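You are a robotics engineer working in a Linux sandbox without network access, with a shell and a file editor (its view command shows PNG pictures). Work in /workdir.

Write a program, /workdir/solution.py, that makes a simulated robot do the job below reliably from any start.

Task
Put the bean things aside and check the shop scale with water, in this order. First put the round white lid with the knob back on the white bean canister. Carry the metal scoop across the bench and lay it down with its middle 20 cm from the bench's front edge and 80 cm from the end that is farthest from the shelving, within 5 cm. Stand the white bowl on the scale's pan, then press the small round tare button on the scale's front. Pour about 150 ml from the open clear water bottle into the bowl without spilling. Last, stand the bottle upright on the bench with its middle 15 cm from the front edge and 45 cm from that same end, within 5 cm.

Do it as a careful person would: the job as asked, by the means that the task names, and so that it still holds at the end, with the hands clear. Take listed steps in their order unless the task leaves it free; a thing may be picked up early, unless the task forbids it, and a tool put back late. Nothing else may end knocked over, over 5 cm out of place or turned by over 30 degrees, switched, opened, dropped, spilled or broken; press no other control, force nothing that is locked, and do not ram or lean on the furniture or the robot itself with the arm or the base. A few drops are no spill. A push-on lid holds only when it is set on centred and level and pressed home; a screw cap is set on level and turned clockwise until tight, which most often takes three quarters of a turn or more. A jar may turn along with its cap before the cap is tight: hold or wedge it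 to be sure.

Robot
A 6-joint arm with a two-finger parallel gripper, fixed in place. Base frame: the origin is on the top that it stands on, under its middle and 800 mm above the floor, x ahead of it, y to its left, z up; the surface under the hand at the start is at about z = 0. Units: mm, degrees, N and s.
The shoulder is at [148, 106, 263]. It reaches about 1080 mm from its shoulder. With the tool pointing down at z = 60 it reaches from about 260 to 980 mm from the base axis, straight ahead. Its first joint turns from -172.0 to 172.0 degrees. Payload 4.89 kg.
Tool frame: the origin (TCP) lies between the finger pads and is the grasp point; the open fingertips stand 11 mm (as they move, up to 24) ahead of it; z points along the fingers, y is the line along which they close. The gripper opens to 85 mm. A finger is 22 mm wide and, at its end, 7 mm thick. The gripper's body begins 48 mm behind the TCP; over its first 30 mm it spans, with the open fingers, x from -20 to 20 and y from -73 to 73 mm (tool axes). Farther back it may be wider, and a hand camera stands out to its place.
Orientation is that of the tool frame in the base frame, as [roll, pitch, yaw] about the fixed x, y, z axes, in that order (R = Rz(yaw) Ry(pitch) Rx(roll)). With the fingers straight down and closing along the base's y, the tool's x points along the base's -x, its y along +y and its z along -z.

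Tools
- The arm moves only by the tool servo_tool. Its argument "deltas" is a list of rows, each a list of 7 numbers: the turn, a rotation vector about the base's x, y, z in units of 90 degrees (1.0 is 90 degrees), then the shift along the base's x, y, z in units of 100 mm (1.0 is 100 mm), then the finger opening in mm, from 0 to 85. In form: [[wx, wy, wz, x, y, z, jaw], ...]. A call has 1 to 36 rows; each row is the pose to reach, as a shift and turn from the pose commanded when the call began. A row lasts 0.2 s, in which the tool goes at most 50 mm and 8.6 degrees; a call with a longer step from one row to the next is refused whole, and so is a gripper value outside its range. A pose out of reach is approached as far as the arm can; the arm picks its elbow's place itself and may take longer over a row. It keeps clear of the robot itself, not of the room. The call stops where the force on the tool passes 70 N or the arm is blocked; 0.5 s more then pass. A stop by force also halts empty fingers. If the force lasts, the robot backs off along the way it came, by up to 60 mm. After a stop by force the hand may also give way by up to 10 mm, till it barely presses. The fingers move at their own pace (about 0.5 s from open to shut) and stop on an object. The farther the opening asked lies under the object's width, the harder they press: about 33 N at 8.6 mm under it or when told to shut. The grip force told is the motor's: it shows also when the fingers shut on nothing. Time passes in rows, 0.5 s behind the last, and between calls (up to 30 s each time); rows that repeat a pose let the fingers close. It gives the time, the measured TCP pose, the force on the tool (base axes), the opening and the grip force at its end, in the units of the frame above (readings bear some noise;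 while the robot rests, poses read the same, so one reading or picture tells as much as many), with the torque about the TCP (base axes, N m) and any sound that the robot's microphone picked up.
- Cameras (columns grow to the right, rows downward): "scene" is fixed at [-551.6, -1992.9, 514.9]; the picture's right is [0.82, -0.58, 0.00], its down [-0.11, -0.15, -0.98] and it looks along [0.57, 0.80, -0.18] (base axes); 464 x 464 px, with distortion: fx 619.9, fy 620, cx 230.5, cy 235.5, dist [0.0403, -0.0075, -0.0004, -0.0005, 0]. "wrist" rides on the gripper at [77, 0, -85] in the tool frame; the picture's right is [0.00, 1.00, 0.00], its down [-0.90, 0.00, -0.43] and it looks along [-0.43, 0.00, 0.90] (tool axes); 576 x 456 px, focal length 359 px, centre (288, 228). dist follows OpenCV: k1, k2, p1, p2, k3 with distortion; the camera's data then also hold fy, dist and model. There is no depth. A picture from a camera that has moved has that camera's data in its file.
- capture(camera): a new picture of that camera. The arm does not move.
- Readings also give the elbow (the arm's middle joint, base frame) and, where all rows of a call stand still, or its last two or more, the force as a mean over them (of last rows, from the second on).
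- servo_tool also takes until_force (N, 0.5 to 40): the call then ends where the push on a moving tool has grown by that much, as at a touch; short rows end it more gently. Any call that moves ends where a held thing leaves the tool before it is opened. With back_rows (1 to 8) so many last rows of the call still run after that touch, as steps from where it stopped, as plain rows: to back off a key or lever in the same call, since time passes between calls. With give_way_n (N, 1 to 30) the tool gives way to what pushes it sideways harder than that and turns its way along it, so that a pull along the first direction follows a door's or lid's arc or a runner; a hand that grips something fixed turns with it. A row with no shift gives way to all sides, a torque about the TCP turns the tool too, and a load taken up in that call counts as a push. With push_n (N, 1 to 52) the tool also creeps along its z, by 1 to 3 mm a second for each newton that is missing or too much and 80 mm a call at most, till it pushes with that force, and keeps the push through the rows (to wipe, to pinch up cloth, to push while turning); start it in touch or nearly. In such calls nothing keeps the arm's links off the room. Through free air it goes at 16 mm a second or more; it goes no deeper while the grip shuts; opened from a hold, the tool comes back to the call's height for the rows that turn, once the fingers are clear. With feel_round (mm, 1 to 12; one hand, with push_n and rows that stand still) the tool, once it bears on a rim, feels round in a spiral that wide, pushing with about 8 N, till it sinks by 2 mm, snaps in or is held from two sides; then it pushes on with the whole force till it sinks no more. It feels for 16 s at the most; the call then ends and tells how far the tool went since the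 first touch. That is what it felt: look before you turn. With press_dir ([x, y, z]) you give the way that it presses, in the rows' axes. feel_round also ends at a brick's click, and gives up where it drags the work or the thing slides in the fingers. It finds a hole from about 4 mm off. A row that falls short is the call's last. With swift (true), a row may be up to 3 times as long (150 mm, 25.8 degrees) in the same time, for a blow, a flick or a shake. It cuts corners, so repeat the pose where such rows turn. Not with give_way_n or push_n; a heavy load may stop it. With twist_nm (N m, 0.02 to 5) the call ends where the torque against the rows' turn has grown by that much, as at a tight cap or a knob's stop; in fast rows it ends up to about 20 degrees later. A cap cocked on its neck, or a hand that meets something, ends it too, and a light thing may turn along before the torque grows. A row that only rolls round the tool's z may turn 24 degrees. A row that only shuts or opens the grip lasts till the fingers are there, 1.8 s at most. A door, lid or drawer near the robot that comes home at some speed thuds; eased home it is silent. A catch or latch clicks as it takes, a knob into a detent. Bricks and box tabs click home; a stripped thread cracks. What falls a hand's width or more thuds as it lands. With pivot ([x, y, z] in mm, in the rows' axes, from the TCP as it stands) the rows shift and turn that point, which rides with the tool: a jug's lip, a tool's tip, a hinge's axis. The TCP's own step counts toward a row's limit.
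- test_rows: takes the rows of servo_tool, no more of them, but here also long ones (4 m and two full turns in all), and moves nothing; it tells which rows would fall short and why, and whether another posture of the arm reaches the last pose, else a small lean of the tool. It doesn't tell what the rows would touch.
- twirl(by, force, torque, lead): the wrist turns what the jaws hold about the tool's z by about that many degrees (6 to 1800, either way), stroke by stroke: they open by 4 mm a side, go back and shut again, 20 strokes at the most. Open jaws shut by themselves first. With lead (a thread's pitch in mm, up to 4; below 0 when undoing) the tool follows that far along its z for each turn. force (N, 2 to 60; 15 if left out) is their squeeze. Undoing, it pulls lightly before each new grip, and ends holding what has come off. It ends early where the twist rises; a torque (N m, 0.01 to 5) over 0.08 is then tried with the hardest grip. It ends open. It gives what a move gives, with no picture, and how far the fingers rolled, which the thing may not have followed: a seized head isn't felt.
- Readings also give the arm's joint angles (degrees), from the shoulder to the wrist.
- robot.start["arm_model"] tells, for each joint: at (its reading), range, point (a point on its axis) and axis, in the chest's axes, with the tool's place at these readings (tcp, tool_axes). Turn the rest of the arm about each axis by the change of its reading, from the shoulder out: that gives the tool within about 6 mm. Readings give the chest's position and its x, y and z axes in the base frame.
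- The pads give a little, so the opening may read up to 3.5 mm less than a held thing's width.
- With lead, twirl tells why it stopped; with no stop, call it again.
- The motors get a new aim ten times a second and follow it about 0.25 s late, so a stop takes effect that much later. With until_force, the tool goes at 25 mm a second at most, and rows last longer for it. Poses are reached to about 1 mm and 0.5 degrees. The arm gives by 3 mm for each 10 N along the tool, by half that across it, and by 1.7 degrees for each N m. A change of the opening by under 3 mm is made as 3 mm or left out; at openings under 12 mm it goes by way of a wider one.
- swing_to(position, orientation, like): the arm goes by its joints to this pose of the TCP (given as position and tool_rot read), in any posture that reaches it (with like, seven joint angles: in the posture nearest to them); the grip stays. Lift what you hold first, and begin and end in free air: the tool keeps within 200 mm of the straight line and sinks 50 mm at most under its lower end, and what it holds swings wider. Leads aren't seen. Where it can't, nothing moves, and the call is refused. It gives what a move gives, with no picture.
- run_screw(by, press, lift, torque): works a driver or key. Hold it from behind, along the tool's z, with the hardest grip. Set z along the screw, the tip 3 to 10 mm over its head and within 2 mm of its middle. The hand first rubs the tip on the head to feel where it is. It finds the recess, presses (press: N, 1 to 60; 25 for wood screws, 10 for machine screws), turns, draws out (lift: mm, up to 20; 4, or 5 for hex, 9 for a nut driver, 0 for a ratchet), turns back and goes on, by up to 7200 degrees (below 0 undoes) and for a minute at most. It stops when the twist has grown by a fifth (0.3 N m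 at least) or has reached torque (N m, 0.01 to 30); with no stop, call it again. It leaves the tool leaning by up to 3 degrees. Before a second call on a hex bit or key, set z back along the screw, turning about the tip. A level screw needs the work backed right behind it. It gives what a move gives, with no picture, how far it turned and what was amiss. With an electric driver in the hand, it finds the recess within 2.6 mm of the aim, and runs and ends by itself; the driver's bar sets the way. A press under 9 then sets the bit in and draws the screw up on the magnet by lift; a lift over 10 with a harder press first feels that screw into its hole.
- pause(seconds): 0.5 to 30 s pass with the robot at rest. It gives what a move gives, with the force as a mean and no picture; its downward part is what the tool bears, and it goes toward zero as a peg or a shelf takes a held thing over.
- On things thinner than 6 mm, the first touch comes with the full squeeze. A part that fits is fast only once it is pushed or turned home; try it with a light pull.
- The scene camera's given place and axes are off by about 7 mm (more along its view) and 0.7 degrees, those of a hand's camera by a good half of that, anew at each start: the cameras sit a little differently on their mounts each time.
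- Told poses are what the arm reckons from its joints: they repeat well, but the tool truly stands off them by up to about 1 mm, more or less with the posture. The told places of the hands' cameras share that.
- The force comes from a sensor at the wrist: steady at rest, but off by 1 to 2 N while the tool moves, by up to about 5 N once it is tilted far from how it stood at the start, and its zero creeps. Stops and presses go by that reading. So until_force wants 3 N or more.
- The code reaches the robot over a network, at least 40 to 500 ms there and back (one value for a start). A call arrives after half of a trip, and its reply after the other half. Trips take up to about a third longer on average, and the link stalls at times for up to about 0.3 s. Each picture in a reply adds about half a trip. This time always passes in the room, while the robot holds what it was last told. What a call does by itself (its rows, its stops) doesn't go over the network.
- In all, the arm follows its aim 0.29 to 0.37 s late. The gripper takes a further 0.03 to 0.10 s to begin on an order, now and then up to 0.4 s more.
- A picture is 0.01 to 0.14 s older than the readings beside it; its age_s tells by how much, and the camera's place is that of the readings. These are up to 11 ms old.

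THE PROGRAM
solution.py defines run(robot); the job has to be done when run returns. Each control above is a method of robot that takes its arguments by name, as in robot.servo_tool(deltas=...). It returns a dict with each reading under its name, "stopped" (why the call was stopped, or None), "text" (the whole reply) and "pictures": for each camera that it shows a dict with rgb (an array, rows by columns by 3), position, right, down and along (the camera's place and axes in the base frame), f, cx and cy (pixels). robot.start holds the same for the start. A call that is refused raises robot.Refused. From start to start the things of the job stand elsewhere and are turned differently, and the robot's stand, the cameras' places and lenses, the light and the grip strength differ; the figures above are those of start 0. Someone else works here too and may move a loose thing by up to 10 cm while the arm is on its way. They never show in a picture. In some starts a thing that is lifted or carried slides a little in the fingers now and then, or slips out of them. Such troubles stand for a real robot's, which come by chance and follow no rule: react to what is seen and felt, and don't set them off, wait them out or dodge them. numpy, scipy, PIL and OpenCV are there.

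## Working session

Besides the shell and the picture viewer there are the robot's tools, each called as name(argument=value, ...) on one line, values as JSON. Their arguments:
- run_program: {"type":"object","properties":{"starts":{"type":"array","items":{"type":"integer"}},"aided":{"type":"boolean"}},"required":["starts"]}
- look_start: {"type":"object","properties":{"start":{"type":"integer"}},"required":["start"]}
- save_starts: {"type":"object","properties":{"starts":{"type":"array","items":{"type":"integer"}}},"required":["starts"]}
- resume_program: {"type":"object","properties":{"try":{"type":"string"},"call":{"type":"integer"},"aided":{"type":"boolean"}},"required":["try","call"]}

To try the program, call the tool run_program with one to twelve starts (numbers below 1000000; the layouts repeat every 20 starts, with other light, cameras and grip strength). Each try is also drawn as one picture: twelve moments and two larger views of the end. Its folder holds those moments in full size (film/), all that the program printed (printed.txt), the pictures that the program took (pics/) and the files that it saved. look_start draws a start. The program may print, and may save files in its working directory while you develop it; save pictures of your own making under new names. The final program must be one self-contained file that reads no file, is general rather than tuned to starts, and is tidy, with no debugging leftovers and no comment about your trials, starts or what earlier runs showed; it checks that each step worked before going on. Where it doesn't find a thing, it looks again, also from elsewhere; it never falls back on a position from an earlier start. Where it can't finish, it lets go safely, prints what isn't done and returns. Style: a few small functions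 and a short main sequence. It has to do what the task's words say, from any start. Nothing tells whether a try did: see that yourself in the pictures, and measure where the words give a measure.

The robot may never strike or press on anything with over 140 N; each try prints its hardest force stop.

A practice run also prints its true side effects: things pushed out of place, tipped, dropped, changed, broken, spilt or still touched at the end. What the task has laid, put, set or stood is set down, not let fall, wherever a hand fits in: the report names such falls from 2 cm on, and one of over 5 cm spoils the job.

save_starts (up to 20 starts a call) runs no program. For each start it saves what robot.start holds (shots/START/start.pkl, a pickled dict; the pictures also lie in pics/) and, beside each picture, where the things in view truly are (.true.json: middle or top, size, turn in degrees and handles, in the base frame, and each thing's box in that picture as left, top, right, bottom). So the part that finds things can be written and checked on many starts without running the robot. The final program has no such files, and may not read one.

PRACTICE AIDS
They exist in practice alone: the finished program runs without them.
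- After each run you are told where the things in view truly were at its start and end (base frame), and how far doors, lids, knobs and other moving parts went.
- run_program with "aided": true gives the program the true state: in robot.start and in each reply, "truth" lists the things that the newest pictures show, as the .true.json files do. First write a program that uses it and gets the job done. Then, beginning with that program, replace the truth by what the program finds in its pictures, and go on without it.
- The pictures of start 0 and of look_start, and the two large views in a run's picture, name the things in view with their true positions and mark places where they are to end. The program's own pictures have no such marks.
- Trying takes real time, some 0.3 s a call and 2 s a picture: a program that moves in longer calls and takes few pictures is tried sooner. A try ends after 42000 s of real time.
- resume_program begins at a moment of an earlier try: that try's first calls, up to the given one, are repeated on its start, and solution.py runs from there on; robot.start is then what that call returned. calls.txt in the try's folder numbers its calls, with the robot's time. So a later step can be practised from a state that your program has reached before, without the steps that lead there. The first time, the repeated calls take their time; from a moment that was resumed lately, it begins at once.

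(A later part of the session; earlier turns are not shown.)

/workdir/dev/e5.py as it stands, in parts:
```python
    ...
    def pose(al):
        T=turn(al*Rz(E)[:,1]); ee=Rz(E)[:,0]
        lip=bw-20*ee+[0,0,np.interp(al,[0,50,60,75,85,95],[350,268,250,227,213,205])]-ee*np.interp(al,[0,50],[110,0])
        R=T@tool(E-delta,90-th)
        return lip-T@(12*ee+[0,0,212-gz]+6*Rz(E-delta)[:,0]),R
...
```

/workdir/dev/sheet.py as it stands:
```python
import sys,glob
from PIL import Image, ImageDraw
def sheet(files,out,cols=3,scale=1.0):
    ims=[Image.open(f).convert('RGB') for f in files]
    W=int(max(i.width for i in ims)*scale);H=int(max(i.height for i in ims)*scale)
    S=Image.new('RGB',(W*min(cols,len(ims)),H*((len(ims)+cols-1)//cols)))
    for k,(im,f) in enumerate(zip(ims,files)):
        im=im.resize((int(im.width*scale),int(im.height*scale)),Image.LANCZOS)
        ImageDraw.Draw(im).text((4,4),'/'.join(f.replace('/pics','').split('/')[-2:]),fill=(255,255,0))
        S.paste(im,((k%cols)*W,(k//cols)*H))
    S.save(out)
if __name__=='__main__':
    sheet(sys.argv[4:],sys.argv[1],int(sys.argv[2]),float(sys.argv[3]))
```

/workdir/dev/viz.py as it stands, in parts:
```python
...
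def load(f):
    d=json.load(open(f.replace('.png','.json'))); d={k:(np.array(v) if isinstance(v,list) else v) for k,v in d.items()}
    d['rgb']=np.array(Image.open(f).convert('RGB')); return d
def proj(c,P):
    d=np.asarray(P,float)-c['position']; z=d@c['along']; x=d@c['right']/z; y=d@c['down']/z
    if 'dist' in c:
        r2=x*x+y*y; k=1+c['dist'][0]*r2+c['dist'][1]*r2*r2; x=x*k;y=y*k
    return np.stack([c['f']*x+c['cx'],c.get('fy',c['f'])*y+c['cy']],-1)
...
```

resume_program(try="008_start0", call=45, aided=true)

```text
start 0: the program crashed; ended at 83 s after 5 calls; force stops 0; side effects: water tipped; water is still touched; picture: runs/009_start0/film.png
truly, at the start (base frame, mm): bean canister middle [410.0, -274.0, 60.0], turned -51.0 degrees; flour scoop middle [389.0, -814.0, 21.0], turned 100.0 degrees; packing bench top top [267.0, -256.0, 0.0], turned -45.0 degrees; cereal bowl middle [533.0, -399.0, 34.0], turned 41.0 degrees; shop scale pan top [859.0, -526.0, 105.0], turned -45.0 degrees; shop scale tare button middle [786.0, -685.0, 64.0], slid to -0.0 (shut 0.0, open 2.0); water bottle middle [270.0, -608.0, 107.0], turned 47.0 degrees; price checker switch middle [595.0, -144.0, 284.0], turned to -7.0 degrees (shut -7.0, open 7.0); lid middle [728.0, -290.0, 59.0], turned 45.0 degrees; lid middle [299.0, -143.0, 22.0], turned -45.0 degrees; plastic bag middle [432.0, 7.0, 12.0], its own corners [[510.0, -166.0, 20.0], [614.0, -46.0, 24.0], [315.0, 189.0, 11.0], [232.0, 103.0, 18.0]], 68% lying open
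truly, at the end (base frame, mm): bean canister middle [410.0, -274.0, 60.0], turned -51.0 degrees; flour scoop middle [389.0, -814.0, 21.0], turned 100.0 degrees; packing bench top top [267.0, -256.0, 0.0], turned -45.0 degrees; cereal bowl middle [847.0, -524.0, 139.0], turned -19.0 degrees; shop scale tare button middle [786.0, -685.0, 64.0], slid to -0.0 (shut 0.0, open 2.0); water bottle middle [774.0, -614.0, 209.0], turned 113.0 degrees; shop scale middle [845.0, -541.0, 210.0], turned -45.0 degrees; price card middle [633.0, -753.0, 1.0], turned -42.0 degrees; ink pad middle [537.0, -622.0, 8.0], turned -45.0 degrees; lid middle [728.0, -290.0, 59.0], turned 45.0 degrees; food box middle [728.0, -290.0, 30.0], turned 45.0 degrees; rubber stamp middle [439.0, -537.0, 39.0], turned -45.0 degrees
truly, parts that move: shop scale tare button slides from 0 (shut) to 2 (open) mm: -0 at the start, -0 to 1.5 on the way, -0 at the end; price checker switch turns from -7 (shut) to 7 (open) degrees: -7 at the start, -7 to -7 on the way, -7 at the end; right packing bench drawer slides from 0 (shut) to 620 (open) mm: 0 at the start, 0 to 0 on the way, 0 at the end
Traceback (most recent call last):
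  File "solution.py", line 86, in run
    print(al,r.get('heard'),w,t and t['tilt'],round(c['time_s']))
                                                    ~^^^^^^^^^^
KeyError: 'time_s'
```

```bash
cd /workdir; sed -i "s/round(c\['time_s'\])/round(a.last['time_s'])/" dev/e5.py; cat dev/kin.py dev/lib1.py dev/e5.py > solution.py
```

```text
(no output)
```

resume_program(try="008_start0", call=45, aided=true)

```text
start 0: the program ran to its end; ended at 193 s after 85 calls; force stops 0; side effects: none; picture: runs/010_start0/film.png
truly, at the start (base frame, mm): bean canister middle [410.0, -274.0, 60.0], turned -51.0 degrees; flour scoop middle [389.0, -814.0, 21.0], turned 100.0 degrees; packing bench top top [267.0, -256.0, 0.0], turned -45.0 degrees; cereal bowl middle [533.0, -399.0, 34.0], turned 41.0 degrees; shop scale pan top [859.0, -526.0, 105.0], turned -45.0 degrees; shop scale tare button middle [786.0, -685.0, 64.0], slid to -0.0 (shut 0.0, open 2.0); water bottle middle [270.0, -608.0, 107.0], turned 47.0 degrees; price checker switch middle [595.0, -144.0, 284.0], turned to -7.0 degrees (shut -7.0, open 7.0); lid middle [728.0, -290.0, 59.0], turned 45.0 degrees; lid middle [299.0, -143.0, 22.0], turned -45.0 degrees; plastic bag middle [432.0, 7.0, 12.0], its own corners [[510.0, -166.0, 20.0], [614.0, -46.0, 24.0], [315.0, 189.0, 11.0], [232.0, 103.0, 18.0]], 68% lying open
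truly, at the end (base frame, mm): bean canister middle [410.0, -274.0, 60.0], turned -51.0 degrees; flour scoop middle [389.0, -814.0, 21.0], turned 100.0 degrees; packing bench top top [267.0, -256.0, 0.0], turned -45.0 degrees; cereal bowl middle [847.0, -524.0, 139.0], turned -19.0 degrees; shop scale pan top [859.0, -526.0, 105.0], turned -45.0 degrees; shop scale tare button middle [786.0, -685.0, 64.0], slid to -0.0 (shut 0.0, open 2.0); water bottle middle [335.0, -685.0, 107.0], turned 58.0 degrees; shop scale middle [845.0, -541.0, 210.0], turned -45.0 degrees; lid middle [728.0, -290.0, 59.0], turned 45.0 degrees; price checker switch middle [595.0, -144.0, 284.0], turned to -7.0 degrees (shut -7.0, open 7.0); ink pad middle [537.0, -622.0, 8.0], turned -45.0 degrees; food box middle [728.0, -290.0, 30.0], turned 45.0 degrees; price card middle [633.0, -753.0, 1.0], turned -42.0 degrees
truly, parts that move: shop scale tare button slides from 0 (shut) to 2 (open) mm: -0 at the start, -0 to -0 on the way, -0 at the end; price checker switch turns from -7 (shut) to 7 (open) degrees: -7 at the start, -7 to -7 on the way, -7 at the end; right packing bench drawer slides from 0 (shut) to 620 (open) mm: 0 at the start, 0 to 0 on the way, 0 at the end; top steel chest drawer slides from 0 (shut) to 455 (open) mm: 0 at the start, 0 to 0 on the way, 0 at the end
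56 None [-5.51, -5.5, -5.45] 56 82
60 None [-5.24, -5.24, -5.26] 60 89
63 None [-5.85, -5.89, -5.92] 63 95
66 None [-5.55, -5.57, -5.55] 66 102
69 None [-5.2, -5.21, -5.19] 69 108
72 None [-5.09, -5.06, -5.05] 72 114
74 None [-5.51, -5.49, -5.47] 74 121
76 None [-5.5, -5.44, -5.43] 76 127
78 None [-5.14, -5.1, -5.07] 78 134
80 None [-4.8, -4.72, -4.71] 80 140
82 None [-4.73, -4.59, -4.5] 82 146
84 None [-4.31, -4.21, -4.19] 84 153
86 None [-3.99, -3.9, -3.86] 86 159
88 None [-3.92, -3.85, -3.75] 88 166
[{'name': 'cereal bowl', 'centre': [847.0, -524.0, 139.0], 'size': [150.0, 148.0, 68.0], 'yaw': -19.0, 'tilt': 0, 'foot_top_z': [105.0, 173.0]}, {'name': 'water bottle', 'centre': [765.0, -623.0, 220.0], 'size': [64.0, 64.0, 213.0], 'yaw': 138.0, 'tilt': 88, 'foot_top_z': [171.0, 269.0]}, {'name': 'shop scale', 'centre': [845.0, -541.0, 210.0], 'size': [320.0, 360.0, 420.0], 'yaw': -45.0, 'tilt': 0, 'foot_top_z': [0.0, 420.0]}]
[1.22, 1.01, -3.71]
[0.71, 2.45, -5.3]
stopped=stopped in row 5: the force on the tool changed by as much as was asked; the commanded pose now lies on the row's line, as far along as the tool got time_s=184.8 position=[330.9, -677.7, 99.1] force=[0.3, 1.0, -0.1] moment=[-0.14, -0.04, -0.06] opening=56.8 gripper_force=19.3 stopped in row 5=the force on the tool changed by as much as was asked; the commanded pose now lies on the row's line, as far along as the tool got
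time_s=186.2 position=[331.0, -677.7, 99.1] force=[0.4, 1.3, -0.5] mean force=[0.26, 1.25, -0.57] moment=[-0.11, -0.03, -0.07] opening=85.1 gripper_force=0.0
```

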